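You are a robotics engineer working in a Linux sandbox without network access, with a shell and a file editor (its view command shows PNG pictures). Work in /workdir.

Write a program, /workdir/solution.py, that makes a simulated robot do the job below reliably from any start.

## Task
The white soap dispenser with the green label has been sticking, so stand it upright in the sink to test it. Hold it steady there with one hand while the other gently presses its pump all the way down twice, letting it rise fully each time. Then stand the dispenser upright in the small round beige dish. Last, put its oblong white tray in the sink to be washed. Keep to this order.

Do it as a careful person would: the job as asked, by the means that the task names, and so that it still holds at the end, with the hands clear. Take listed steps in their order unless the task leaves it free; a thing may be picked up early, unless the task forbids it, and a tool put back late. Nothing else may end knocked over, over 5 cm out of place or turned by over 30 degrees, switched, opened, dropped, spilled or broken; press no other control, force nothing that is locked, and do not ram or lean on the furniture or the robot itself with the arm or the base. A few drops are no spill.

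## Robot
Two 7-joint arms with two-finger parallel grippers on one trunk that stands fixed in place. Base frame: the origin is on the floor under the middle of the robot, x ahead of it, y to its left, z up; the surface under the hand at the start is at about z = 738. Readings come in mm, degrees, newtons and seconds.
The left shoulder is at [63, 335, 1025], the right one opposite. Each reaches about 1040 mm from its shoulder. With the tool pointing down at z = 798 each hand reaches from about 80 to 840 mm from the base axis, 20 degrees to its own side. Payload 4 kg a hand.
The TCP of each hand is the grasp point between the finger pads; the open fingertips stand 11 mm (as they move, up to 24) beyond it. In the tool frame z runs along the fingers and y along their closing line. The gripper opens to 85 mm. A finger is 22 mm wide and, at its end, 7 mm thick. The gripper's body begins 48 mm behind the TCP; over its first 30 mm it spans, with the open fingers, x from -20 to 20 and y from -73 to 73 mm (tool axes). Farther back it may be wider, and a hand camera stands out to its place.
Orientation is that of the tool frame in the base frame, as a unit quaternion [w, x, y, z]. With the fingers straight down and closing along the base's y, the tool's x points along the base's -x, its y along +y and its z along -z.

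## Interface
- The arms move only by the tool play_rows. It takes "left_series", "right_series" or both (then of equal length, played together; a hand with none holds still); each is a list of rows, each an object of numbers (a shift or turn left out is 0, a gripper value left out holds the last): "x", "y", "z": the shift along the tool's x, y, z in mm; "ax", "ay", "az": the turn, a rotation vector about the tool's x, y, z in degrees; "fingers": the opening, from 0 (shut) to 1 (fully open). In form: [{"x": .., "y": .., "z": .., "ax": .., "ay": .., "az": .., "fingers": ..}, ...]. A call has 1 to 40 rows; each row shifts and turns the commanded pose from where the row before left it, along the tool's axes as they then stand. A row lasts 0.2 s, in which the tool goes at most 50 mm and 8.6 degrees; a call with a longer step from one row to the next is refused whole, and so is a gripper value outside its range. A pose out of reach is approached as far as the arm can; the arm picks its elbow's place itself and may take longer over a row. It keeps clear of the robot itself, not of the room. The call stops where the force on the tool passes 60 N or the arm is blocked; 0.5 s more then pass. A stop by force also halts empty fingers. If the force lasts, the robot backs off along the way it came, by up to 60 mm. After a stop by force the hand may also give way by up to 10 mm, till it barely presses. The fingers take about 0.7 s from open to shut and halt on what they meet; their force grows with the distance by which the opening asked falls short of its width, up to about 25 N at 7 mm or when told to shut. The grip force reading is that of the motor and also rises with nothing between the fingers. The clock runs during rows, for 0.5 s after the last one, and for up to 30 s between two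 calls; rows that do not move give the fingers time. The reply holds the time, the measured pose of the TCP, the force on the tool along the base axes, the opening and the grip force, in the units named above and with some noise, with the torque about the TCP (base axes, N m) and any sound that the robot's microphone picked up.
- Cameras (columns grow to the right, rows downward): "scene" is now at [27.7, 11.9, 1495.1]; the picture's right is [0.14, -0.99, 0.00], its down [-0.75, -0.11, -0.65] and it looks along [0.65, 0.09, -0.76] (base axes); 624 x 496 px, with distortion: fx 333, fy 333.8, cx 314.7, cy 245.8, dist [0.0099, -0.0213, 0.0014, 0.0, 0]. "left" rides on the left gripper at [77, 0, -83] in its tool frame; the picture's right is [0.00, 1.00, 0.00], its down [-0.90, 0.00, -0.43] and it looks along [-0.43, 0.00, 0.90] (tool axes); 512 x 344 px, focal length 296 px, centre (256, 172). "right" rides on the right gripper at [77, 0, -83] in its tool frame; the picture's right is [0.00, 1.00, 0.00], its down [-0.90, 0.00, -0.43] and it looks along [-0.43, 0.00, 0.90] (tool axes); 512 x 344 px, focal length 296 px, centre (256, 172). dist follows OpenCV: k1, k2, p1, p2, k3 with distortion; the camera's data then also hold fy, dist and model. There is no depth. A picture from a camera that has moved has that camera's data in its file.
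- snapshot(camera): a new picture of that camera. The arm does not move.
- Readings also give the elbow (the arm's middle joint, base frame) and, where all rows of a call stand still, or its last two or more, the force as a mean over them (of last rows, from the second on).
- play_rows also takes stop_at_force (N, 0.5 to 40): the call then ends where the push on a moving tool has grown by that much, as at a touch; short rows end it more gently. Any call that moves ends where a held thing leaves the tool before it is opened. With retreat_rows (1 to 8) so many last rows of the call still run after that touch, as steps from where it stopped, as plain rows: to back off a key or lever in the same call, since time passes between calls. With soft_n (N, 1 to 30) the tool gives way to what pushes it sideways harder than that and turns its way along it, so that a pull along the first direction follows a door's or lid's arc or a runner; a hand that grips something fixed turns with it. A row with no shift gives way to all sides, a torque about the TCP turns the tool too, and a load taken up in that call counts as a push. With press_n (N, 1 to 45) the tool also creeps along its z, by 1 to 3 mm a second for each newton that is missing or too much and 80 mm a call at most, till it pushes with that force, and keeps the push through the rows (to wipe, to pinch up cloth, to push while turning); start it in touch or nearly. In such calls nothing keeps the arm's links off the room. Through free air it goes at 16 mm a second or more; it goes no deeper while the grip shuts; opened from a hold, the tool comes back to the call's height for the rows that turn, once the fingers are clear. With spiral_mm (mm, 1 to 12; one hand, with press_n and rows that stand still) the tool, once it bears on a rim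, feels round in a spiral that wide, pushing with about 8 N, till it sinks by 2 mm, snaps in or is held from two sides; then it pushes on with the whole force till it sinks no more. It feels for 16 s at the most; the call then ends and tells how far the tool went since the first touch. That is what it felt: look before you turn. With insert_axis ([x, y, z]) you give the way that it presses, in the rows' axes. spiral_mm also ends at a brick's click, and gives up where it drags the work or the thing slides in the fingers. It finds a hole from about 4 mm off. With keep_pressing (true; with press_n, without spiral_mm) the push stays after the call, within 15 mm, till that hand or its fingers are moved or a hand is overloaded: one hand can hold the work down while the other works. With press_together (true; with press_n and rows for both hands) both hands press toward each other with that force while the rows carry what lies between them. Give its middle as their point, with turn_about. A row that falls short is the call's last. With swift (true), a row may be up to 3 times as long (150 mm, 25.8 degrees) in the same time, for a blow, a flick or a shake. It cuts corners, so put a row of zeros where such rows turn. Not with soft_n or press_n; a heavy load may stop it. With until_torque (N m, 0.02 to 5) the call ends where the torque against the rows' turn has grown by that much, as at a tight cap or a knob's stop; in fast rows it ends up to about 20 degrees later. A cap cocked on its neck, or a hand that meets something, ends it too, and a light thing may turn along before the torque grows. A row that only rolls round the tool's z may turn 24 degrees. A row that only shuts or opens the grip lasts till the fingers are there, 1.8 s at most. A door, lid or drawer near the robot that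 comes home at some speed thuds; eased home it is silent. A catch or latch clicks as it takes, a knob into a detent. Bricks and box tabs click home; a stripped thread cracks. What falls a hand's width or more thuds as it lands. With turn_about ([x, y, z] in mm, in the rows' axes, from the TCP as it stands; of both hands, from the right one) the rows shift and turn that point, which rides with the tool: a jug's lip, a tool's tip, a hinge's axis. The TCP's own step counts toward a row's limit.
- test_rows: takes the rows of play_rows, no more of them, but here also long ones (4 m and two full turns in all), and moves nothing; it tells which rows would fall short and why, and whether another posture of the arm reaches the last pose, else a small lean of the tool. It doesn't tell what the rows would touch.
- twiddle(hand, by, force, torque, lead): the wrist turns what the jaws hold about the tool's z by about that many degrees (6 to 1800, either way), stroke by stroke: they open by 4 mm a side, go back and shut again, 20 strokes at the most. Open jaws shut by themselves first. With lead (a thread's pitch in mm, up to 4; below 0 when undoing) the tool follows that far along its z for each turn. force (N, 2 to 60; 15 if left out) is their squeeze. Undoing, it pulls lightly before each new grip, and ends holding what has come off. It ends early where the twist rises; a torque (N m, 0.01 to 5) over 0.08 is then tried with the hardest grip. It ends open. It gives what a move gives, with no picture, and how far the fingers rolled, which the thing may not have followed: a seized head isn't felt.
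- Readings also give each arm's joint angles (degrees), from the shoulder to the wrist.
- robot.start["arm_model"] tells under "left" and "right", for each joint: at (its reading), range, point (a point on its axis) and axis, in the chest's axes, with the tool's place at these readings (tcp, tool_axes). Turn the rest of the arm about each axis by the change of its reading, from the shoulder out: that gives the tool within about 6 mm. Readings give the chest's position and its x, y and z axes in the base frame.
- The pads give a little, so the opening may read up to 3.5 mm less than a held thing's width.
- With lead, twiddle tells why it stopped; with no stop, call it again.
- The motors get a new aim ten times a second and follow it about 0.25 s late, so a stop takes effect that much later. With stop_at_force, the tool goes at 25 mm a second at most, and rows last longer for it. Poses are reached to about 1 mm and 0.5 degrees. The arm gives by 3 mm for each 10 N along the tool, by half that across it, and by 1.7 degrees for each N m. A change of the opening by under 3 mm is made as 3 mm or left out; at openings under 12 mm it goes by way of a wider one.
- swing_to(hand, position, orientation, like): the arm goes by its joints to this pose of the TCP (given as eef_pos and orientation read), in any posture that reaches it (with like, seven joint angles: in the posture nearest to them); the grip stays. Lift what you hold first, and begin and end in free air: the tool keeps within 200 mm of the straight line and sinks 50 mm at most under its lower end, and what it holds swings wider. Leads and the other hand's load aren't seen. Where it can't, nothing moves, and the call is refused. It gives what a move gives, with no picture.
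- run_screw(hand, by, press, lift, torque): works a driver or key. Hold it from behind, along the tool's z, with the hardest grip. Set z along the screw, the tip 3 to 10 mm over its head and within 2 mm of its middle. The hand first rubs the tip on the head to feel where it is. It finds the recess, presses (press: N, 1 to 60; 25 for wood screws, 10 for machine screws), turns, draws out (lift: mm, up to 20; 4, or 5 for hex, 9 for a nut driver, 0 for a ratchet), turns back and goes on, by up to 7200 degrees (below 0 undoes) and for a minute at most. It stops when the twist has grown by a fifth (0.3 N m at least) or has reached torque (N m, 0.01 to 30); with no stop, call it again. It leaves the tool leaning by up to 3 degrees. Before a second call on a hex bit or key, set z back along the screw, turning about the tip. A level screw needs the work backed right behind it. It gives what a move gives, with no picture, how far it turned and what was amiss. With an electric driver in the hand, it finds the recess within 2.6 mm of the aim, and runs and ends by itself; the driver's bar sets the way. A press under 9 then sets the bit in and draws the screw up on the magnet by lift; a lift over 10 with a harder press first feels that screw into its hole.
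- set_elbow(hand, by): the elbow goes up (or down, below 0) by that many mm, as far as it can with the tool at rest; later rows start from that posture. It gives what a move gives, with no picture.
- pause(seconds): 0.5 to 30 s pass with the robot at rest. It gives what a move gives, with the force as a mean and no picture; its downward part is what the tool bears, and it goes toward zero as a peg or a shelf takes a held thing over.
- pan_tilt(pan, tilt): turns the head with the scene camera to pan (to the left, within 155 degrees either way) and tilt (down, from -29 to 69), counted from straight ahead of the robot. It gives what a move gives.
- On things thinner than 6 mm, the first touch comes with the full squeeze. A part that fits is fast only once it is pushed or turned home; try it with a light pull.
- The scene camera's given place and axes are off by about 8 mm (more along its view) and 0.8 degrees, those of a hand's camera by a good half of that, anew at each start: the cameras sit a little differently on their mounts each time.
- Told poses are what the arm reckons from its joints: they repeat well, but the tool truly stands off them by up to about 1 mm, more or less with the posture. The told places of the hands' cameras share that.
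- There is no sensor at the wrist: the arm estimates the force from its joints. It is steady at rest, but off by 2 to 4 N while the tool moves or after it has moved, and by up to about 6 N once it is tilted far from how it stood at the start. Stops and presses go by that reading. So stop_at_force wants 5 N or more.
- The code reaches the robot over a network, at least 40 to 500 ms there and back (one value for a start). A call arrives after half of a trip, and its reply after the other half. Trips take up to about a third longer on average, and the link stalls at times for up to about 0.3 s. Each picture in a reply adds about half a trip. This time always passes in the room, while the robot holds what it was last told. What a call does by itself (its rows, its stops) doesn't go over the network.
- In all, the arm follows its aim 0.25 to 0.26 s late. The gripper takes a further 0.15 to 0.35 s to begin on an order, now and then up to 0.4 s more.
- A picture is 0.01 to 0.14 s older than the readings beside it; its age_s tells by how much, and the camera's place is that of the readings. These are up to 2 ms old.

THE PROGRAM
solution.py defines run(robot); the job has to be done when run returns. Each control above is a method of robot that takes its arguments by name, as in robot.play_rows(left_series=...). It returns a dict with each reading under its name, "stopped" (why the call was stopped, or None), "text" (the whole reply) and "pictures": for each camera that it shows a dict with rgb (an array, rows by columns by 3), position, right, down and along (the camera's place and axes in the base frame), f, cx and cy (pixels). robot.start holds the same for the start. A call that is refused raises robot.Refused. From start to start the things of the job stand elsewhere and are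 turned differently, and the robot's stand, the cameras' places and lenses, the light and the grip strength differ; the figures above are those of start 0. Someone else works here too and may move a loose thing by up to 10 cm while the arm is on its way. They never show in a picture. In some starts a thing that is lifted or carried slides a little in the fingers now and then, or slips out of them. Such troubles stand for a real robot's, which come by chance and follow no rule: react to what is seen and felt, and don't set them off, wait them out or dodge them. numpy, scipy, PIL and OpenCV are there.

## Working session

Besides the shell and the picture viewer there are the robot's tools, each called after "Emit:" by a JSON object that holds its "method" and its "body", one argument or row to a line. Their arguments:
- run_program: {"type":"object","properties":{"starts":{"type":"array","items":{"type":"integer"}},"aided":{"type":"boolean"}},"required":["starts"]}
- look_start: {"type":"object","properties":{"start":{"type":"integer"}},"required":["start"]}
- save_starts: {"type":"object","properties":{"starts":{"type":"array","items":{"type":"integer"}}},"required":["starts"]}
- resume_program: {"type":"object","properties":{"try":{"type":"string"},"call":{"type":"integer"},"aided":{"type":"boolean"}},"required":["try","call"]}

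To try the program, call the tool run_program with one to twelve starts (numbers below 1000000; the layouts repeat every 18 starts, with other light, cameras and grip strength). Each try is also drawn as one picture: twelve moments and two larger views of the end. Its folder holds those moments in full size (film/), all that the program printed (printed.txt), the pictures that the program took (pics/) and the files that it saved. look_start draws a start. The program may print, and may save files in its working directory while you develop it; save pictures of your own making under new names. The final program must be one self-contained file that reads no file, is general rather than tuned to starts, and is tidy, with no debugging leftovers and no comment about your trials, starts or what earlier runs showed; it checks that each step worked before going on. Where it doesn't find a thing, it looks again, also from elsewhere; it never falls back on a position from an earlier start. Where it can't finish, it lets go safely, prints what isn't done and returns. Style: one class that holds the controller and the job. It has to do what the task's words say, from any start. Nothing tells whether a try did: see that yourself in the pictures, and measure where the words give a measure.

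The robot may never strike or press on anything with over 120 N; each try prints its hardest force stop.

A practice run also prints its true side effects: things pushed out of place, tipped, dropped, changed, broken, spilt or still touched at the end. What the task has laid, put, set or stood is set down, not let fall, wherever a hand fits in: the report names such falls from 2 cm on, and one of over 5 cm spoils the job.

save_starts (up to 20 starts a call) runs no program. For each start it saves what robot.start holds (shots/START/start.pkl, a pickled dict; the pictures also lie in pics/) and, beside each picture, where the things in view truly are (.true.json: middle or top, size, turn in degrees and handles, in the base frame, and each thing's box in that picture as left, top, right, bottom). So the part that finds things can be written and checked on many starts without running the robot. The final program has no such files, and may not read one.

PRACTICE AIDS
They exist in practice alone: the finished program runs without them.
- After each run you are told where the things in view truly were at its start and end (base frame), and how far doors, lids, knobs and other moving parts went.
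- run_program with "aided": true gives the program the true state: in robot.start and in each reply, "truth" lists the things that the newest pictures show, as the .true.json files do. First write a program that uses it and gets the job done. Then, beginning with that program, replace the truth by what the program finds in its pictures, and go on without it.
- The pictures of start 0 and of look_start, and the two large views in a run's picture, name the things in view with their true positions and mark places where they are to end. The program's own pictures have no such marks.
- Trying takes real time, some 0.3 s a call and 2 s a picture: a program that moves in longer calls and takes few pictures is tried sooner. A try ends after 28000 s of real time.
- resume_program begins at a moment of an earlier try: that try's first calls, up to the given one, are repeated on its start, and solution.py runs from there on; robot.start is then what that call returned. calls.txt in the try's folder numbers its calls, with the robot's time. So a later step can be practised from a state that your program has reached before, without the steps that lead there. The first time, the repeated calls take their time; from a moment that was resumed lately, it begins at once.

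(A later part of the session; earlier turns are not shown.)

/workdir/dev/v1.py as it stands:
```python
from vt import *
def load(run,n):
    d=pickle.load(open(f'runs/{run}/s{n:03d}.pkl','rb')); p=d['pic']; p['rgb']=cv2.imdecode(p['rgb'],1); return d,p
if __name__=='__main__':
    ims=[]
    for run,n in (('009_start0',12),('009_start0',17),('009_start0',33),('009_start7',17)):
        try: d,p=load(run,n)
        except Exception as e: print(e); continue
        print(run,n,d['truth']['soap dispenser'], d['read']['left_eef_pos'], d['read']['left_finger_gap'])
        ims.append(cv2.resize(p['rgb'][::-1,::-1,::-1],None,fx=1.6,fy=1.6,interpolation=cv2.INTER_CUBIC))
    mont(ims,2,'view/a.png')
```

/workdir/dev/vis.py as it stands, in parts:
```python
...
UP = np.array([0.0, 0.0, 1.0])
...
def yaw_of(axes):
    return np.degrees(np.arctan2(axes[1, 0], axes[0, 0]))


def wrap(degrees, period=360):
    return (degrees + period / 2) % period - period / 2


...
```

Emit:
{"method": "run_program", "body": {
  "starts": [217,225,226,227,228,229,230,231,232,233]
}}

```text
start 217: the program ran to its end; ended at 252 s after 127 calls; force stops 0; side effects: none; picture: runs/035_start217/film.png
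truly, at the start (base frame, mm): soap dispenser middle [800.0, 75.0, 991.0], turned -90.0 degrees; kitchen sink top [562.0, -160.0, 738.0], turned 0.0 degrees; soap dispenser pump middle [800.0, 85.0, 1081.0], slid to -0.0 (shut 0.0, open 13.0); spoon dish middle [401.0, 488.0, 929.0], turned -82.0 degrees; soap tray middle [800.0, 30.0, 928.0], turned 0.0 degrees; faucet spout middle [733.0, -289.0, 1228.0], turned to 60.0 degrees (shut 0.0, open 60.0)
truly, at the end (base frame, mm): soap dispenser middle [402.0, 490.0, 990.0], turned -9.0 degrees; kitchen sink top [562.0, -160.0, 738.0], turned 0.0 degrees; soap dispenser pump middle [392.0, 492.0, 1079.0], slid to -0.0 (shut 0.0, open 13.0); spoon dish middle [401.0, 488.0, 929.0], turned -82.0 degrees; soap tray middle [585.0, -10.0, 747.0], turned -1.0 degrees; faucet spout middle [733.0, -289.0, 1228.0], turned to 60.0 degrees (shut 0.0, open 60.0); dish brush middle [745.0, 376.0, 1039.0], turned -135.0 degrees
truly, parts that move: soap dispenser pump slides from 0 (shut) to 13 (open) mm: -0 at the start, -0 to 13 on the way, -0 at the end; faucet spout turns from 0 (shut) to 60 (open) degrees: 60 at the start, 60 to 60 on the way, 60 at the end; faucet lever turns from 0 (shut) to 45 (open) degrees: 0 at the start, 0 to 0 on the way, 0 at the end; sink window left crank turns from 0 (shut) to 720 (open) degrees: 0 at the start, 0 to 0 on the way, 0 at the end; left tip-out tray turns from 0 (shut) to 40 (open) degrees: -0 at the start, -0 to -0 on the way, -0 at the end; right tip-out tray turns from 0 (shut) to 40 (open) degrees: -0 at the start, -0 to -0 on the way, -0 at the end
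127 The job is done.

start 225: the program ran to its end; ended at 227 s after 125 calls; force stops 0; side effects: none; picture: runs/035_start225/film.png
truly, at the start (base frame, mm): soap dispenser middle [800.0, 75.0, 991.0], turned -90.0 degrees; kitchen sink top [562.0, -160.0, 738.0], turned 0.0 degrees; soap dispenser pump middle [800.0, 85.0, 1081.0], slid to -0.0 (shut 0.0, open 13.0); spoon dish middle [380.0, 500.0, 929.0], turned -147.0 degrees; soap tray middle [800.0, 30.0, 928.0], turned 0.0 degrees; faucet spout middle [733.0, -289.0, 1228.0], turned to 60.0 degrees (shut 0.0, open 60.0)
truly, at the end (base frame, mm): soap dispenser middle [380.0, 501.0, 989.0], turned -4.0 degrees; kitchen sink top [562.0, -160.0, 738.0], turned 0.0 degrees; soap dispenser pump middle [370.0, 501.0, 1079.0], slid to -0.0 (shut 0.0, open 13.0); spoon dish middle [380.0, 500.0, 929.0], turned -147.0 degrees; soap tray middle [564.0, -8.0, 747.0], turned 0.0 degrees; faucet spout middle [733.0, -289.0, 1228.0], turned to 60.0 degrees (shut 0.0, open 60.0); dish brush middle [745.0, 376.0, 1039.0], turned -135.0 degrees
truly, parts that move: soap dispenser pump slides from 0 (shut) to 13 (open) mm: -0 at the start, -0 to 13 on the way, -0 at the end; faucet spout turns from 0 (shut) to 60 (open) degrees: 60 at the start, 60 to 60 on the way, 60 at the end; faucet lever turns from 0 (shut) to 45 (open) degrees: 0 at the start, 0 to 0 on the way, 0 at the end; sink window left crank turns from 0 (shut) to 720 (open) degrees: 0 at the start, 0 to 0 on the way, 0 at the end; left tip-out tray turns from 0 (shut) to 40 (open) degrees: -0 at the start, -0 to -0 on the way, -0 at the end; right tip-out tray turns from 0 (shut) to 40 (open) degrees: -0 at the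 start, -0 to -0 on the way, -0 at the end
103 Trying to put the tray in the sink: the tray is no longer where it was seen.
125 The job is done.

start 226: the program ran to its end; ended at 246 s after 122 calls; force stops 0; side effects: none; picture: runs/035_start226/film.png
truly, at the start (base frame, mm): soap dispenser middle [750.0, 75.0, 991.0], turned -90.0 degrees; kitchen sink top [512.0, -160.0, 738.0], turned 0.0 degrees; soap dispenser pump middle [750.0, 85.0, 1081.0], slid to -0.0 (shut 0.0, open 13.0); spoon dish middle [382.0, 451.0, 929.0], turned -47.0 degrees; soap tray middle [750.0, 30.0, 928.0], turned 0.0 degrees; faucet spout middle [683.0, -289.0, 1228.0], turned to 60.0 degrees (shut 0.0, open 60.0)
truly, at the end (base frame, mm): soap dispenser middle [384.0, 456.0, 990.0], turned -9.0 degrees; kitchen sink top [512.0, -160.0, 738.0], turned 0.0 degrees; soap dispenser pump middle [374.0, 457.0, 1079.0], slid to -0.0 (shut 0.0, open 13.0); spoon dish middle [382.0, 451.0, 929.0], turned -47.0 degrees; soap tray middle [506.0, -7.0, 747.0], turned 0.0 degrees; faucet spout middle [683.0, -289.0, 1228.0], turned to 60.0 degrees (shut 0.0, open 60.0); dish brush middle [695.0, 376.0, 1039.0], turned -135.0 degrees; faucet lever middle [740.0, -283.0, 998.0], turned to 0.0 degrees (shut 0.0, open 45.0); pothos cutting middle [825.0, 141.0, 1340.0], turned 0.0 degrees; sink stopper middle [750.0, 205.0, 933.0], turned 0.0 degrees
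truly, parts that move: soap dispenser pump slides from 0 (shut) to 13 (open) mm: -0 at the start, -0 to 13 on the way, -0 at the end; faucet spout turns from 0 (shut) to 60 (open) degrees: 60 at the start, 60 to 60 on the way, 60 at the end; faucet lever turns from 0 (shut) to 45 (open) degrees: 0 at the start, 0 to 0 on the way, 0 at the end; sink window left crank turns from 0 (shut) to 720 (open) degrees: 0 at the start, 0 to 0 on the way, 0 at the end; left tip-out tray turns from 0 (shut) to 40 (open) degrees: -0 at the start, -0 to -0 on the way, -0 at the end; right tip-out tray turns from 0 (shut) to 40 (open) degrees: -0 at the start, -0 to -0 on the way, -0 at the end
122 The job is done.

start 227: the program ran to its end; ended at 210 s after 92 calls; force stops 0; side effects: sink soap was dropped, not set down; soap dispenser was let fall 33 cm into its place; picture: runs/035_start227/film.png
truly, at the start (base frame, mm): soap dispenser middle [800.0, 75.0, 991.0], turned -90.0 degrees; kitchen sink top [562.0, -160.0, 738.0], turned 0.0 degrees; soap dispenser pump middle [800.0, 85.0, 1081.0], slid to -0.0 (shut 0.0, open 13.0); spoon dish middle [505.0, 543.0, 929.0], turned 69.0 degrees; soap tray middle [800.0, 30.0, 928.0], turned 0.0 degrees; faucet spout middle [733.0, -289.0, 1228.0], turned to 60.0 degrees (shut 0.0, open 60.0)
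truly, at the end (base frame, mm): soap dispenser middle [489.0, 116.0, 807.0], turned -154.0 degrees; kitchen sink top [562.0, -160.0, 738.0], turned 0.0 degrees; soap dispenser pump middle [498.0, 120.0, 896.0], slid to -0.0 (shut 0.0, open 13.0); spoon dish middle [505.0, 543.0, 929.0], turned 69.0 degrees; soap tray middle [687.0, 10.0, 747.0], turned 1.0 degrees; left tip-out tray middle [297.0, 88.0, 747.0], turned to -0.0 degrees (shut 0.0, open 40.0); faucet spout middle [733.0, -289.0, 1228.0], turned to 60.0 degrees (shut 0.0, open 60.0)
truly, parts that move: soap dispenser pump slides from 0 (shut) to 13 (open) mm: -0 at the start, -0 to 0.1 on the way, -0 at the end; faucet spout turns from 0 (shut) to 60 (open) degrees: 60 at the start, 60 to 60 on the way, 60 at the end; faucet lever turns from 0 (shut) to 45 (open) degrees: 0 at the start, 0 to 0 on the way, 0 at the end; sink window left crank turns from 0 (shut) to 720 (open) degrees: 0 at the start, 0 to 0 on the way, 0 at the end; left tip-out tray turns from 0 (shut) to 40 (open) degrees: -0 at the start, -0 to -0 on the way, -0 at the end
35 Trying to stand the dispenser in the sink: the dispenser is not standing where it was set down.
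46 Trying to stand the dispenser in the sink: the left hand fell short of its goal.
53 Trying to stand the dispenser in the sink: the left hand fell short of its goal.
55 Trying to stand the dispenser in the sink: the left hand fell short of its goal.
57 Trying to stand the dispenser in the sink: the left hand fell short of its goal.
64 Trying to stand the dispenser in the sink: the left hand fell short of its goal.
71 Trying to stand the dispenser in the sink: the left hand fell short of its goal.
78 Trying to stand the dispenser in the sink: the left hand fell short of its goal.
85 Trying to stand the dispenser in the sink: the left hand fell short of its goal.
87 Trying to stand the dispenser in the sink: the left hand fell short of its goal.
90 Trying to take the left hand clear: the left hand fell short of its goal.
92 Not done: stand the dispenser in the sink; press the pump twice; stand the dispenser in the dish; put the tray in the sink; take the left hand clear.

start 228: the program ran to its end; ended at 230 s after 124 calls; force stops 0; side effects: none; picture: runs/035_start228/film.png
truly, at the start (base frame, mm): soap dispenser middle [747.0, -34.0, 991.0], turned 96.0 degrees; kitchen sink top [512.0, -160.0, 738.0], turned 0.0 degrees; soap dispenser pump middle [748.0, -44.0, 1081.0], slid to -0.0 (shut 0.0, open 13.0); spoon dish middle [422.0, 357.0, 929.0], turned -106.0 degrees; soap tray middle [742.0, 11.0, 928.0], turned -174.0 degrees; faucet spout middle [683.0, -289.0, 1228.0], turned to 60.0 degrees (shut 0.0, open 60.0); dish brush middle [695.0, 376.0, 1039.0], turned -135.0 degrees
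truly, at the end (base frame, mm): soap dispenser middle [424.0, 358.0, 990.0], turned 169.0 degrees; kitchen sink top [512.0, -160.0, 738.0], turned 0.0 degrees; soap dispenser pump middle [434.0, 356.0, 1079.0], slid to -0.0 (shut 0.0, open 13.0); spoon dish middle [422.0, 357.0, 929.0], turned -106.0 degrees; soap tray middle [519.0, 5.0, 747.0], turned 179.0 degrees; faucet spout middle [683.0, -289.0, 1228.0], turned to 60.0 degrees (shut 0.0, open 60.0); dish brush middle [695.0, 376.0, 1039.0], turned -135.0 degrees; faucet lever middle [740.0, -283.0, 998.0], turned to 0.0 degrees (shut 0.0, open 45.0); pothos cutting middle [825.0, 141.0, 1340.0], turned 0.0 degrees; sink stopper middle [750.0, 205.0, 933.0], turned 0.0 degrees
truly, parts that move: soap dispenser pump slides from 0 (shut) to 13 (open) mm: -0 at the start, -0 to 13 on the way, -0 at the end; faucet spout turns from 0 (shut) to 60 (open) degrees: 60 at the start, 60 to 60 on the way, 60 at the end; faucet lever turns from 0 (shut) to 45 (open) degrees: 0 at the start, 0 to 0 on the way, 0 at the end; sink window left crank turns from 0 (shut) to 720 (open) degrees: 0 at the start, 0 to 0 on the way, 0 at the end; left tip-out tray turns from 0 (shut) to 40 (open) degrees: -0 at the start, -0 to -0 on the way, -0 at the end; right tip-out tray turns from 0 (shut) to 40 (open) degrees: -0 at the start, -0 to -0 on the way, -0 at the end
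124 The job is done.

start 229: the program ran to its end; ended at 215 s after 125 calls; force stops 0; side effects: none; picture: runs/035_start229/film.png
truly, at the start (base frame, mm): soap dispenser middle [800.0, 75.0, 991.0], turned -90.0 degrees; kitchen sink top [562.0, -160.0, 738.0], turned 0.0 degrees; soap dispenser pump middle [800.0, 85.0, 1081.0], slid to -0.0 (shut 0.0, open 13.0); spoon dish middle [478.0, 508.0, 929.0], turned -47.0 degrees; soap tray middle [800.0, 30.0, 928.0], turned 0.0 degrees; faucet spout middle [733.0, -289.0, 1228.0], turned to 60.0 degrees (shut 0.0, open 60.0)
truly, at the end (base frame, mm): soap dispenser middle [479.0, 510.0, 990.0], turned -19.0 degrees; kitchen sink top [562.0, -160.0, 738.0], turned 0.0 degrees; soap dispenser pump middle [470.0, 513.0, 1079.0], slid to -0.0 (shut 0.0, open 13.0); spoon dish middle [478.0, 508.0, 929.0], turned -47.0 degrees; soap tray middle [567.0, -17.0, 747.0], turned -1.0 degrees; faucet spout middle [733.0, -289.0, 1228.0], turned to 60.0 degrees (shut 0.0, open 60.0); dish brush middle [745.0, 376.0, 1039.0], turned -135.0 degrees
truly, parts that move: soap dispenser pump slides from 0 (shut) to 13 (open) mm: -0 at the start, -0 to 13 on the way, -0 at the end; faucet spout turns from 0 (shut) to 60 (open) degrees: 60 at the start, 60 to 60 on the way, 60 at the end; faucet lever turns from 0 (shut) to 45 (open) degrees: 0 at the start, 0 to 0 on the way, 0 at the end; sink window left crank turns from 0 (shut) to 720 (open) degrees: 0 at the start, 0 to 0 on the way, 0 at the end; left tip-out tray turns from 0 (shut) to 40 (open) degrees: -0 at the start, -0 to -0 on the way, -0 at the end; right tip-out tray turns from 0 (shut) to 40 (open) degrees: -0 at the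 start, -0 to -0 on the way, -0 at the end
125 The job is done.

start 230: the program ran to its end; ended at 244 s after 116 calls; force stops 0; side effects: none; picture: runs/035_start230/film.png
truly, at the start (base frame, mm): soap dispenser middle [800.0, 75.0, 991.0], turned -90.0 degrees; kitchen sink top [562.0, -160.0, 738.0], turned 0.0 degrees; soap dispenser pump middle [800.0, 85.0, 1081.0], slid to -0.0 (shut 0.0, open 13.0); spoon dish middle [496.0, 535.0, 929.0], turned -101.0 degrees; soap tray middle [800.0, 30.0, 928.0], turned 0.0 degrees; faucet spout middle [733.0, -289.0, 1228.0], turned to 60.0 degrees (shut 0.0, open 60.0)
truly, at the end (base frame, mm): soap dispenser middle [496.0, 534.0, 990.0], turned -13.0 degrees; kitchen sink top [562.0, -160.0, 738.0], turned 0.0 degrees; soap dispenser pump middle [486.0, 536.0, 1079.0], slid to -0.0 (shut 0.0, open 13.0); spoon dish middle [496.0, 535.0, 929.0], turned -101.0 degrees; soap tray middle [561.0, -15.0, 747.0], turned -1.0 degrees; faucet spout middle [733.0, -289.0, 1228.0], turned to 60.0 degrees (shut 0.0, open 60.0); dish brush middle [745.0, 376.0, 1039.0], turned -135.0 degrees
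truly, parts that move: soap dispenser pump slides from 0 (shut) to 13 (open) mm: -0 at the start, -0 to 13 on the way, -0 at the end; faucet spout turns from 0 (shut) to 60 (open) degrees: 60 at the start, 60 to 60 on the way, 60 at the end; faucet lever turns from 0 (shut) to 45 (open) degrees: 0 at the start, 0 to 0 on the way, 0 at the end; sink window left crank turns from 0 (shut) to 720 (open) degrees: 0 at the start, 0 to 0 on the way, 0 at the end; left tip-out tray turns from 0 (shut) to 40 (open) degrees: -0 at the start, -0 to -0 on the way, -0 at the end; right tip-out tray turns from 0 (shut) to 40 (open) degrees: -0 at the start, -0 to -0 on the way, -0 at the end
116 The job is done.

start 231: the program ran to its end; ended at 221 s after 118 calls; force stops 0; side effects: none; picture: runs/035_start231/film.png
truly, at the start (base frame, mm): soap dispenser middle [800.0, 75.0, 991.0], turned -90.0 degrees; kitchen sink top [562.0, -160.0, 738.0], turned 0.0 degrees; soap dispenser pump middle [800.0, 85.0, 1081.0], slid to -0.0 (shut 0.0, open 13.0); spoon dish middle [531.0, 430.0, 929.0], turned -94.0 degrees; soap tray middle [800.0, 30.0, 928.0], turned 0.0 degrees; faucet spout middle [733.0, -289.0, 1228.0], turned to 60.0 degrees (shut 0.0, open 60.0)
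truly, at the end (base frame, mm): soap dispenser middle [532.0, 433.0, 990.0], turned -31.0 degrees; kitchen sink top [562.0, -160.0, 738.0], turned 0.0 degrees; soap dispenser pump middle [523.0, 439.0, 1079.0], slid to -0.0 (shut 0.0, open 13.0); spoon dish middle [531.0, 430.0, 929.0], turned -94.0 degrees; soap tray middle [557.0, -2.0, 747.0], turned 0.0 degrees; faucet spout middle [733.0, -289.0, 1228.0], turned to 60.0 degrees (shut 0.0, open 60.0); dish brush middle [745.0, 376.0, 1039.0], turned -135.0 degrees
truly, parts that move: soap dispenser pump slides from 0 (shut) to 13 (open) mm: -0 at the start, -0 to 13 on the way, -0 at the end; faucet spout turns from 0 (shut) to 60 (open) degrees: 60 at the start, 60 to 60 on the way, 60 at the end; faucet lever turns from 0 (shut) to 45 (open) degrees: 0 at the start, 0 to 0 on the way, 0 at the end; sink window left crank turns from 0 (shut) to 720 (open) degrees: 0 at the start, 0 to 0 on the way, 0 at the end; left tip-out tray turns from 0 (shut) to 40 (open) degrees: -0 at the start, -0 to -0 on the way, -0 at the end; right tip-out tray turns from 0 (shut) to 40 (open) degrees: -0 at the start, -0 to -0 on the way, -0 at the end
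118 The job is done.

start 232: the program ran to its end; ended at 235 s after 134 calls; force stops 0; side effects: none; picture: runs/035_start232/film.png
truly, at the start (base frame, mm): soap dispenser middle [800.0, 75.0, 991.0], turned -90.0 degrees; kitchen sink top [562.0, -160.0, 738.0], turned 0.0 degrees; soap dispenser pump middle [800.0, 85.0, 1081.0], slid to -0.0 (shut 0.0, open 13.0); spoon dish middle [502.0, 418.0, 929.0], turned -85.0 degrees; soap tray middle [800.0, 30.0, 928.0], turned 0.0 degrees; faucet spout middle [733.0, -289.0, 1228.0], turned to 60.0 degrees (shut 0.0, open 60.0)
truly, at the end (base frame, mm): soap dispenser middle [500.0, 417.0, 990.0], turned -29.0 degrees; kitchen sink top [562.0, -160.0, 738.0], turned 0.0 degrees; soap dispenser pump middle [492.0, 422.0, 1079.0], slid to -0.0 (shut 0.0, open 13.0); spoon dish middle [502.0, 418.0, 929.0], turned -85.0 degrees; soap tray middle [538.0, -7.0, 747.0], turned 0.0 degrees; faucet spout middle [733.0, -289.0, 1228.0], turned to 60.0 degrees (shut 0.0, open 60.0)
truly, parts that move: soap dispenser pump slides from 0 (shut) to 13 (open) mm: -0 at the start, -0 to 13 on the way, -0 at the end; faucet spout turns from 0 (shut) to 60 (open) degrees: 60 at the start, 60 to 60 on the way, 60 at the end; faucet lever turns from 0 (shut) to 45 (open) degrees: 0 at the start, 0 to 0 on the way, 0 at the end; sink window left crank turns from 0 (shut) to 720 (open) degrees: 0 at the start, 0 to 0 on the way, 0 at the end; left tip-out tray turns from 0 (shut) to 40 (open) degrees: -0 at the start, -0 to -0 on the way, -0 at the end; right tip-out tray turns from 0 (shut) to 40 (open) degrees: -0 at the start, -0 to -0 on the way, -0 at the end
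112 Trying to put the tray in the sink: the tray is no longer where it was seen.
134 The job is done.

start 233: the program ran to its end; ended at 226 s after 123 calls; force stops 0; side effects: none; picture: runs/035_start233/film.png
truly, at the start (base frame, mm): soap dispenser middle [750.0, 75.0, 991.0], turned -90.0 degrees; kitchen sink top [512.0, -160.0, 738.0], turned 0.0 degrees; soap dispenser pump middle [750.0, 85.0, 1081.0], slid to -0.0 (shut 0.0, open 13.0); spoon dish middle [491.0, 358.0, 929.0], turned -52.0 degrees; soap tray middle [750.0, 30.0, 928.0], turned 0.0 degrees; faucet spout middle [683.0, -289.0, 1228.0], turned to 60.0 degrees (shut 0.0, open 60.0); dish brush middle [695.0, 376.0, 1039.0], turned -135.0 degrees
truly, at the end (base frame, mm): soap dispenser middle [493.0, 359.0, 989.0], turned -34.0 degrees; kitchen sink top [512.0, -160.0, 738.0], turned 0.0 degrees; soap dispenser pump middle [485.0, 364.0, 1079.0], slid to -0.0 (shut 0.0, open 13.0); spoon dish middle [491.0, 358.0, 929.0], turned -52.0 degrees; soap tray middle [531.0, -16.0, 747.0], turned 2.0 degrees; faucet spout middle [683.0, -289.0, 1228.0], turned to 60.0 degrees (shut 0.0, open 60.0); dish brush middle [695.0, 376.0, 1039.0], turned -135.0 degrees; faucet lever middle [740.0, -283.0, 998.0], turned to 0.0 degrees (shut 0.0, open 45.0); pothos cutting middle [825.0, 141.0, 1340.0], turned 0.0 degrees; sink stopper middle [750.0, 205.0, 933.0], turned 0.0 degrees
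truly, parts that move: soap dispenser pump slides from 0 (shut) to 13 (open) mm: -0 at the start, -0 to 13 on the way, -0 at the end; faucet spout turns from 0 (shut) to 60 (open) degrees: 60 at the start, 60 to 60 on the way, 60 at the end; faucet lever turns from 0 (shut) to 45 (open) degrees: 0 at the start, 0 to 0 on the way, 0 at the end; sink window left crank turns from 0 (shut) to 720 (open) degrees: 0 at the start, 0 to 0 on the way, 0 at the end; left tip-out tray turns from 0 (shut) to 40 (open) degrees: -0 at the start, -0 to -0 on the way, -0 at the end; right tip-out tray turns from 0 (shut) to 40 (open) degrees: -0 at the start, -0 to -0 on the way, -0 at the end
123 The job is done.
```

```bash
cd /workdir; cut -c1-200 runs/035_start227/log.txt | sed -n 1,110p
```

```text
1 snap left
   SEE pads 1 [-4.3, 0.3, 2.5] tilt 0 yaw 0 score 0.95 seen 0.93 
2 snap right
   SEE pads 2 [0.5, -2.1, 4.9] tilt 0 yaw -0 score 0.93 seen 1.00 
3 snap scene
   SEE sink 3 [566.7, -166.5, 746.8] tilt 0 yaw -1 score 0.76 seen 1.00 
   SEE dish 3 [510.6, 536.8, 919.8] tilt 0 yaw 0 score 0.94 seen 1.00 
4 play r 5 5.0 [380.0, -280.5, 1219.9] F [0.2, 0.5, 1.0] gap 85.2 q [14, 3, 6, 72, 0, 106, 162]  
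5 play l 6 6.9 [429.5, 130.3, 1210.7] F [-1.0, -1.5, -0.2] gap 85.2 q [24, -2, -17, 86, 20, 74, 137]  
6 swin l 0 8.2 [429.7, 130.4, 1210.2] F [-0.3, -2.9, 0.0] gap 85.2 q [24, -2, -17, 86, 19, 74, 137]  
7 play l 9 10.7 [599.1, 12.7, 1129.2] F [-2.0, -2.2, 0.5] gap 85.2 q [34, 21, -16, 83, 48, 53, 111]  
8 snap left
   SEE disp 8 [803.1, 76.5, 923.5] tilt 0 yaw 90 score 0.92 seen 1.00 
9 play l 6 13.7 [693.1, 77.9, 1141.7] F [-2.6, -3.5, 0.4] gap 58.5 q [30, 21, -5, 91, 71, 32, 95]  
10 snap left
   SEE disp 10 [800.8, 75.8, 923.7] tilt 0 yaw 83 score 0.93 seen 0.68 
11 play l 4 16.0 [741.2, 77.1, 1096.4] F [-3.4, -0.8, 0.0] gap 58.5 q [30, 29, -2, 88, 77, 28, 89]  
12 snap left
   SEE disp 12 [800.1, 75.4, 924.2] tilt 0 yaw 97 score 0.90 seen 0.71 
13 play l 2 17.9 [760.8, 75.1, 1064.4] F [-3.8, -1.5, -0.5] gap 58.5 q [30, 33, 1, 87, 82, 25, 82]  
14 snap left
   SEE disp 14 [800.2, 75.5, 924.2] tilt 0 yaw 93 score 0.91 seen 0.75 
15 play l 5 20.2 [800.5, 76.3, 1041.4] F [-3.9, -2.1, -0.4] gap 58.5 q [28, 39, 1, 81, 82, 23, 84]  
16 play l 1 21.6 [800.1, 75.6, 1041.7] F [-3.6, -1.9, -0.1] gap 30.4 q [29, 39, 1, 81, 82, 24, 84]  
17 play l 6 23.5 [799.3, 75.1, 1092.4] F [-1.2, -4.1, -3.3] gap 29.9 q [25, 36, -6, 77, 71, 28, 99]  
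18 snap left
   SEE hang 18 [804.7, 76.7, 1064.3] tilt 12 yaw 88 score 0.88 seen 0.44 
   SEE hang 18 [805.5, 76.7, 1064.3] tilt 12 yaw 89 score 0.91 seen 0.45 
19 play l 10 27.6 [800.0, 75.9, 1072.2] F [-3.0, -4.9, 0.9] gap 29.9 q [26, 37, -3, 79, 75, 26, 93]  10 (left hand): the force on the tool changed by as muc 
20 play l 6 29.5 [780.8, 75.4, 1072.4] F [0.2, -1.4, 3.8] gap 29.9 q [29, 35, 0, 83, 80, 26, 86]  
21 snap left
   SEE hang 21 [786.1, 76.3, 1045.2] tilt 11 yaw 87 score 0.92 seen 0.45 
   SEE hang 21 [786.3, 76.3, 1045.2] tilt 11 yaw 88 score 0.92 seen 0.46 
22 play l 3 32.6 [780.0, 75.6, 1072.3] F [-1.1, -1.5, 0.8] gap 29.9 q [29, 34, -1, 83, 79, 25, 87]  3 (left hand): the force on the tool changed by as much 
23 play l 4 34.1 [765.8, 76.2, 1072.3] F [0.1, -2.2, 3.5] gap 29.9 q [30, 33, 0, 86, 81, 26, 84]  
24 snap left
   SEE hang 24 [771.4, 76.8, 1045.1] tilt 11 yaw 84 score 0.90 seen 0.45 
   SEE hang 24 [771.6, 76.8, 1045.1] tilt 10 yaw 86 score 0.91 seen 0.46 
25 play l 3 37.4 [765.3, 76.7, 1072.3] F [-2.8, -0.5, 1.7] gap 29.9 q [30, 33, 0, 86, 81, 26, 84]  3 (left hand): the force on the tool changed by as much 
26 play l 4 39.0 [751.3, 75.6, 1072.4] F [1.2, -1.8, 1.7] gap 29.9 q [31, 32, 1, 89, 84, 26, 80]  
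27 snap left
   SEE hang 27 [756.6, 76.5, 1045.2] tilt 10 yaw 86 score 0.91 seen 0.46 
   SEE hang 27 [757.4, 76.5, 1045.1] tilt 10 yaw 92 score 0.92 seen 0.46 
28 play l 3 41.9 [750.8, 75.9, 1072.4] F [-0.8, -2.8, -0.7] gap 29.9 q [31, 31, 1, 89, 83, 26, 80]  3 (left hand): the force on the tool changed by as much 
29 play l 4 43.5 [736.7, 76.2, 1072.3] F [-0.4, -1.7, 3.8] gap 29.9 q [33, 30, 2, 92, 86, 26, 77]  
30 snap left
   SEE hang 30 [741.8, 76.7, 1045.2] tilt 10 yaw 86 score 0.89 seen 0.46 
   SEE hang 30 [741.8, 76.7, 1045.2] tilt 10 yaw 86 score 0.89 seen 0.47 
31 play l 1 47.0 [736.5, 76.3, 1071.1] F [-2.8, -0.8, -3.3] gap 42.0 q [33, 30, 2, 92, 86, 26, 77]  
32 play l 5 48.6 [730.0, 94.2, 1038.7] F [-3.1, -2.2, 0.4] gap 42.0 q [33, 31, 4, 97, 98, 24, 64]  
33 play l 1 50.0 [730.0, 94.3, 1038.7] F [-3.2, -2.3, 0.4] gap 58.0 q [33, 31, 4, 97, 98, 24, 64]  
34 play l 5 51.6 [691.7, 94.4, 1064.6] F [-3.2, -0.3, -4.5] gap 58.0 q [34, 25, 3, 102, 96, 26, 65]  HEARD : thud
35 snap left
   SEE disp 35 [722.0, 99.8, 920.6] tilt 0 yaw 100 score 0.39 seen 0.67 
##### Trying to stand the dispenser in the sink: the dispenser is not standing where it was set down.
36 play l 1 53.2 [692.2, 94.4, 1064.3] F [-3.6, -3.2, -3.8] gap 58.0 q [34, 25, 3, 102, 96, 26, 65]  
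37 play l 7 55.3 [631.2, 94.1, 1119.7] F [-4.6, -3.2, -3.0] gap 58.0 q [37, 15, 0, 105, 82, 32, 78]  
38 play l 8 57.7 [430.1, 129.8, 1209.0] F [-2.3, -1.0, -2.7] gap 58.0 q [18, -2, -23, 86, 19, 73, 137]  
39 swin l 0 59.3 [430.0, 129.8, 1210.2] F [-3.2, -2.4, 1.7] gap 58.0 q [32, -2, -10, 86, 20, 74, 136]  HEARD : thud
40 play l 9 61.8 [598.5, 13.1, 1128.7] F [-1.0, -1.8, 0.4] gap 58.0 q [41, 20, -6, 83, 43, 50, 115]  
41 snap left
   SEE disp 41 [797.6, -192.7, 922.9] tilt 0 yaw -20 score 0.53 seen 1.00 
42 play l 5 64.7 [599.1, 104.5, 1150.2] F [-1.9, -2.4, 0.9] gap 58.0 q [17, 10, -15, 94, 29, 37, 143]  
43 snap left
   SEE disp 43 [786.1, -185.2, 923.1] tilt 0 yaw -39 score 0.49 seen 1.00 
44 play l 8 68.0 [528.4, -6.7, 1100.2] F [-1.2, -1.8, 0.2] gap 58.0 q [29, 37, -19, 47, 15, 94, 138]  
45 snap left
   SEE disp 45 [488.5, 117.6, 737.6] tilt 0 yaw 26 score 0.85 seen 1.00 
46 play l 14 74.0 [416.5, 131.2, 984.5] F [-0.3, -2.1, -1.8] gap 58.0 q [24, 0, -14, 145, 140, 18, 26]  
##### Trying to stand the dispenser in the sink: the left hand fell short of its goal.
47 play l 1 74.9 [416.6, 131.0, 984.5] F [-0.3, -2.1, -1.8] gap 58.0 q [24, 0, -14, 145, 140, 18, 26]  
48 play l 6 79.9 [359.8, 152.4, 1039.4] F [0.5, -2.9, -0.5] gap 58.0 q [-52, 34, -132, 143, 82, 63, 76]  
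49 play l 7 82.0 [429.8, 130.2, 1211.2] F [-2.1, -2.4, -1.7] gap 58.0 q [-34, 21, -107, 85, 49, 89, 112]  
50 swin l 0 87.2 [430.0, 130.1, 1210.0] F [-2.2, -0.5, -0.4] gap 58.0 q [34, -2, -8, 86, 20, 74, 136]  
51 play l 8 89.7 [527.2, -6.5, 1099.7] F [-1.3, 0.9, -0.1] gap 58.0 q [34, 35, -8, 48, 7, 93, 141]  
52 snap left
   SEE disp 52 [488.8, 117.5, 737.4] tilt 0 yaw 26 score 0.87 seen 1.00 
53 play l 14 96.1 [417.3, 131.1, 984.6] F [-1.1, -3.1, -0.2] gap 58.0 q [35, 0, -3, 145, 140, 18, 26]  
##### Trying to stand the dispenser in the sink: the left hand fell short of its goal.
54 play l 1 97.0 [417.4, 131.1, 984.7] F [-1.2, -3.2, -0.3] gap 58.0 q [35, 0, -3, 145, 140, 18, 26]  
55 play l 6 99.7 [393.8, 140.1, 1000.9] F [0.4, -3.6, -1.2] gap 58.0 q [-19, -10, -50, 145, 176, 7, -9]  
##### Trying to stand the dispenser in the sink: the left hand fell short of its goal.
56 play l 1 100.6 [393.9, 140.1, 1000.8] F [0.3, -3.6, -1.2] gap 58.0 q [-19, -10, -50, 145, 176, 7, -9]  
57 play l 6 101.9 [370.9, 147.4, 1017.4] F [-0.2, -3.1, -1.5] gap 58.0 q [-1, -16, -32, 145, 176, -1, -10]  
##### Trying to stand the dispenser in the sink: the left hand fell short of its goal.
58 play l 1 102.8 [371.0, 147.4, 1017.3] F [-0.2, -3.0, -1.5] gap 58.0 q [-1, -16, -32, 145, 176, -1, -10]  
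59 play l 6 104.7 [314.5, 169.5, 1072.3] F [-1.4, -2.7, -2.3] gap 58.0 q [1, -36, -21, 140, 155, -27, 14]  
60 play l 7 106.8 [429.6, 130.3, 1211.1] F [-2.4, -2.7, 1.0] gap 58.0 q [-61, -22, -69, 85, 165, -73, -11]  
61 swin l 0 116.6 [430.4, 130.0, 1210.1] F [-0.8, -2.6, 0.1] gap 58.0 q [27, -2, -14, 86, 20, 73, 136]  
62 play l 8 119.0 [527.3, -6.1, 1098.8] F [0.1, -1.9, -1.0] gap 58.0 q [31, 36, -16, 47, 13, 94, 139]  
63 snap left
   SEE disp 63 [488.7, 117.5, 737.5] tilt 0 yaw 26 score 0.85 seen 1.00 
64 play l 14 124.9 [416.6, 131.1, 984.4] F [0.6, -3.1, 2.5] gap 58.0 q [27, 0, -11, 145, 139, 18, 27]  
##### Trying to stand the dispenser in the sink: the left hand fell short of its goal.
65 play l 1 125.8 [416.9, 131.0, 984.5] F [0.6, -3.1, 2.5] gap 58.0 q [27, 0, -11, 145, 139, 18, 27]  
66 play l 6 131.1 [360.3, 151.9, 1039.3] F [-2.2, -2.0, -3.4] gap 58.0 q [-53, 34, -132, 143, 83, 62, 76]  
67 play l 7 133.3 [430.3, 130.4, 1210.1] F [-1.8, -0.5, -0.3] gap 58.0 q [-34, 21, -106, 85, 48, 89, 113]  
68 swin l 0 138.6 [429.5, 130.1, 1210.1] F [0.2, -2.2, -0.8] gap 58.0 q [34, -2, -9, 86, 20, 74, 136]  
69 play l 8 140.8 [529.2, -6.2, 1100.2] F [0.3, -0.3, 0.8] gap 58.0 q [34, 36, -7, 47, 7, 93, 141]  
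70 snap left
   SEE disp 70 [488.6, 117.6, 737.5] tilt 0 yaw 26 score 0.87 seen 1.00 
71 play l 14 146.7 [416.7, 130.5, 985.3] F [-0.6, -3.1, -0.9] gap 58.0 q [35, 0, -3, 145, 134, 18, 31]  
##### Trying to stand the dispenser in the sink: the left hand fell short of its goal.
72 play l 1 147.6 [416.8, 130.7, 985.3] F [-0.6, -3.0, -0.9] gap 58.0 q [35, 0, -3, 145, 134, 18, 31]  
73 play l 6 150.8 [360.9, 151.7, 1040.5] F [-1.4, -2.8, -1.9] gap 58.0 q [1, -22, -28, 143, 165, -8, 1]  
74 play l 7 152.9 [430.0, 130.4, 1210.4] F [-1.7, -2.3, -1.5] gap 58.0 q [-63, -22, -69, 85, 163, -74, -9]  
75 swin l 0 166.2 [430.1, 130.5, 1210.2] F [-0.9, -2.0, -0.6] gap 58.0 q [31, -2, -11, 86, 20, 74, 136]  
76 play l 8 168.7 [527.6, -7.5, 1099.3] F [-1.3, -2.6, 1.1] gap 58.0 q [34, 36, -8, 47, 7, 94, 141]  
77 snap left
   SEE disp 77 [488.7, 117.6, 737.6] tilt 0 yaw 26 score 0.83 seen 1.00 
```

View /workdir/runs/035_start227/film.png

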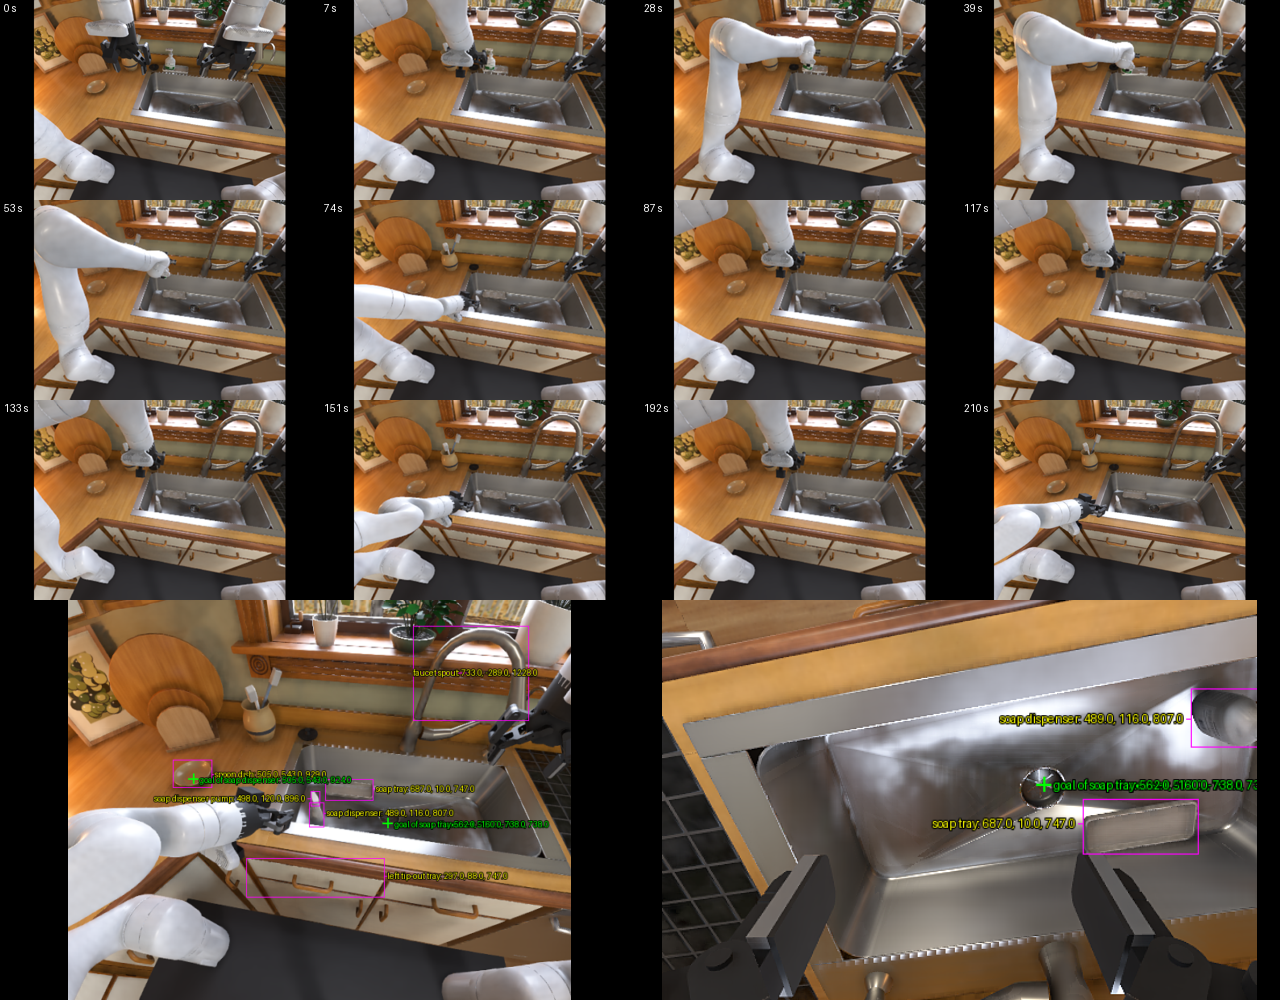

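```bash
cd /workdir; cat > dev/h1.py <<'E'
import sys,json,glob,os; sys.path.insert(0,'dev')
from v1 import *
for run in sorted(glob.glob('runs/0[123]*_start*')):
    if not os.path.exists(run+'/fits.pkl') or run[5:8]<'015': continue
    best={}
    for f in pickle.load(open(run+'/fits.pkl','rb')):
        if f[1]=='hang' and f[2]['score']>0.7 and (f[0] not in best or f[2]['score']>best[f[0]]['score']): best[f[0]]=f[2]
    row=[]
    for n,f in best.items():
        d=pickle.load(open(f'{run}/s{n:03d}.pkl','rb'))['read']; P=np.array(d['left_eef_pos']); H=Rotation.from_quat(np.roll(d['left_orientation'],-1)).as_matrix()
        a=f['axes'][:,2]; ahead=np.cross(H[:,1],UP); pitch=-np.degrees(np.arcsin(H[2,2]))
        if abs(pitch-30)>4: continue
        sw,ro,sl=np.degrees(np.arcsin(a@ahead)),np.degrees(np.arcsin(a@H[:,1])),(P-f['position'])@a
        if max(abs(sw),abs(ro))>4 or sl>12:
            where='sink' if P[2]<990 else 'dish' if P[1]>250 else 'deck'
            row.append('%d %s sl%.0f sw%.0f ro%.0f noz%.0f'%(n,where,sl,sw,ro,wrap(yaw_of(f['axes'])-yaw_of(ahead[:,None]))))
    if row: print(run[5:],' | '.join(row))
E
python3 dev/h1.py; cat dev/inject.py; cat dev/res_fallen.py; cat dev/kin.py | head -40
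```

```text
016_start13 78 sink sl17 sw1 ro-0 noz90
016_start14 16 deck sl18 sw0 ro-2 noz79
017_start36 76 dish sl-2 sw5 ro-1 noz80
017_start42 16 deck sl20 sw3 ro-4 noz85
020_start37 16 deck sl23 sw4 ro-7 noz77
022_start42 78 sink sl27 sw8 ro-9 noz85
026_start21 20 sink sl25 sw10 ro-9 noz82 | 33 sink sl22 sw-0 ro-2 noz59 | 45 sink sl18 sw-1 ro1 noz56 | 57 sink sl29 sw1 ro-6 noz49
027_start18 114 dish sl2 sw29 ro-1 noz76 | 121 dish sl2 sw23 ro-0 noz84 | 128 dish sl2 sw23 ro-1 noz78 | 135 dish sl2 sw23 ro-1 noz78 | 142 dish sl2 sw23 ro-1 noz76 | 149 dish sl2 sw22 ro-1 noz78 | 156 dish sl4 sw17 ro-1 noz80 | 163 dish sl4 sw17 ro-0 noz82
027_start19 18 deck sl28 sw5 ro-8 noz75 | 144 sink sl6 sw-8 ro-1 noz-82
027_start23 114 dish sl3 sw-6 ro-1 noz89
027_start26 44 sink sl0 sw4 ro-0 noz75
028_start18 30 sink sl4 sw36 ro-2 noz79 | 62 sink sl1 sw5 ro0 noz94
029_start25 26 sink sl2 sw10 ro-1 noz-85
030_start24 30 sink sl9 sw-10 ro-0 noz-97
031_start25 26 sink sl3 sw7 ro-1 noz84
033_start13 88 sink sl19 sw2 ro-3 noz90
033_start14 18 deck sl19 sw0 ro-0 noz91
033_start37 18 deck sl19 sw0 ro-1 noz76
033_start44 87 sink sl28 sw6 ro9 noz-81 | 103 dish sl9 sw-5 ro-0 noz-81 | 106 dish sl9 sw-5 ro-0 noz-84
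035_start227 18 deck sl27 sw8 ro-9 noz89 | 21 deck sl26 sw6 ro-9 noz87 | 24 deck sl26 sw6 ro-9 noz87 | 27 deck sl26 sw6 ro-9 noz93 | 30 deck sl26 sw5 ro-9 noz86


def run(robot):
    global _spy
    _spy = Spy(robot)
    import builtins
    def say(*a): _spy.log('#####', *a); builtins.print(_spy.n, *a)
    globals()['print'] = say
    g = np.random.default_rng(int(robot.start['pictures']['scene']['rgb'].sum()))
    phase, frac = g.integers(2), g.uniform(0.35, 0.85)
    class J(Job):
        done = False
        def play(self, hand, rows, **o):
            if not self.done and hand == 'left' and self.held == 'dispenser' and len(rows) > 15 and not o and (self.strokes == 2) == bool(phase):
                self.done = True; k = int(frac * len(rows)) if phase else int((frac - 0.2) * len(rows))
                rows = [dict(r) for r in rows[:k + 1]]; rows[max(k - 2, 0)]['fingers'] = 0.7
                self.robot.play_rows(left_series=rows)
                self.robot.pause(seconds=1.5)
                rep = self.robot.play_rows(left_series=[{'fingers': 0}]); print('INJECTED', phase, round(frac, 2), rep['left_eef_pos'])
                return self.take_reply(rep)
            return Job.play(self, hand, rows, **o)
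        def put_tray_in_sink(self): pass
    try: J(_spy).run()
    finally: _pk.dump(_spy.pics, open('fits.pkl', 'wb'))


def run(robot):
    global _spy
    _spy = Spy(robot)
    import builtins
    def say(*a): _spy.log('#####', *a); builtins.print(_spy.n, *a)
    globals()['print'] = say
    j = Job(_spy)
    j.readings.update(_spy.pause(seconds=0.5))
    j.set_fingers('left', 85)
    j.mounts = {h: (CAMERA_PLACE, CAMERA_AXES) for h in ('left', 'right')}
    j.measure_mount('left')
    j.view('scene')
    j.sink = {'position': np.array([(512 if _spy.T['kitchen sink']['top'][0] < 540 else 562) - 10, -160, 744.]), 'axes': np.eye(3)}
    j.dish = {'position': np.array([420, 450, 915.]), 'axes': np.eye(3)}
    j.grip = np.eye(3)
    try: print(j.attempt('sink', j.find_dispenser, 3))
    finally: _pk.dump(_spy.pics, open('fits.pkl', 'wb'))
import pickle,numpy as np
from scipy.spatial.transform import Rotation as Rot
from lib0 import aim
S=pickle.load(open('/workdir/shots/0/start.pkl','rb'))
class Arm:
    def __init__(s,h):
        m=S['arm_model'][h]; s.at=np.array(m['at']); s.rng=np.array(m['range']); s.pt=np.array(m['point'])+S['chest position']; s.ax=np.array(m['axis']); s.ax/=np.linalg.norm(s.ax,axis=1)[:,None]
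        s.tcp=np.array(m['tcp'])+S['chest position']; s.R=np.array(m['tool_axes']).T
    def fk(s,q):
        R=np.eye(3); t=np.zeros(3); P=[];A=[]
        Rs=Rot.from_rotvec(s.ax*np.radians(np.array(q)-s.at)[:,None]).as_matrix()
        for i in range(7):
            P.append(R@s.pt[i]+t); A.append(R@s.ax[i])
            t=t+R@(s.pt[i]-Rs[i]@s.pt[i]); R=R@Rs[i]
        return R@s.tcp+t,R@s.R,np.array(P),np.array(A)
    def ik(s,p,R,q,n=60):
        q=np.array(q,float)
        for _ in range(n):
            p0,R0,P,A=s.fk(q)
            e=np.r_[p-p0,300*Rot.from_matrix(R@R0.T).as_rotvec()]
            if np.linalg.norm(e)<.3: return q
            J=np.vstack([np.cross(A,p0-P).T,300*A.T])
            d=np.degrees(J.T@np.linalg.solve(J@J.T+100*np.eye(6),e)); d*=min(1,20/abs(d).max())
            q=np.clip(q+d,s.rng[:,0],s.rng[:,1])
        return None
    def all(s,p,R,n=150,seed=0):
        g=np.random.default_rng(seed); out=[]
        for _ in range(n):
            q=s.ik(np.array(p,float),R,g.uniform(s.rng[:,0],s.rng[:,1]))
            if q is not None: out.append(q)
        return out
if __name__=='__main__':
    np.set_printoptions(precision=0,suppress=True,linewidth=200)
    L=Arm('left')
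    print(L.fk([18.6, 40.4, -60.4, 69.4, 34.6, 88.2, 107.0])[0], L.fk([-107.5, 55.6, -130.1, 119.4, 52.3, 79.3, 150.3])[0])
    def rep(name,arm,p,R):
        qs=arm.all(p,R); print('==',name,len(qs))
        qs=[q for q in qs if q[1]>-20]
        qs.sort(key=lambda q:-arm.fk(q)[2][3][2])
        for q in qs[:6]: print('  ',q,arm.fk(q)[2][3],arm.fk(q)[2][5])
```

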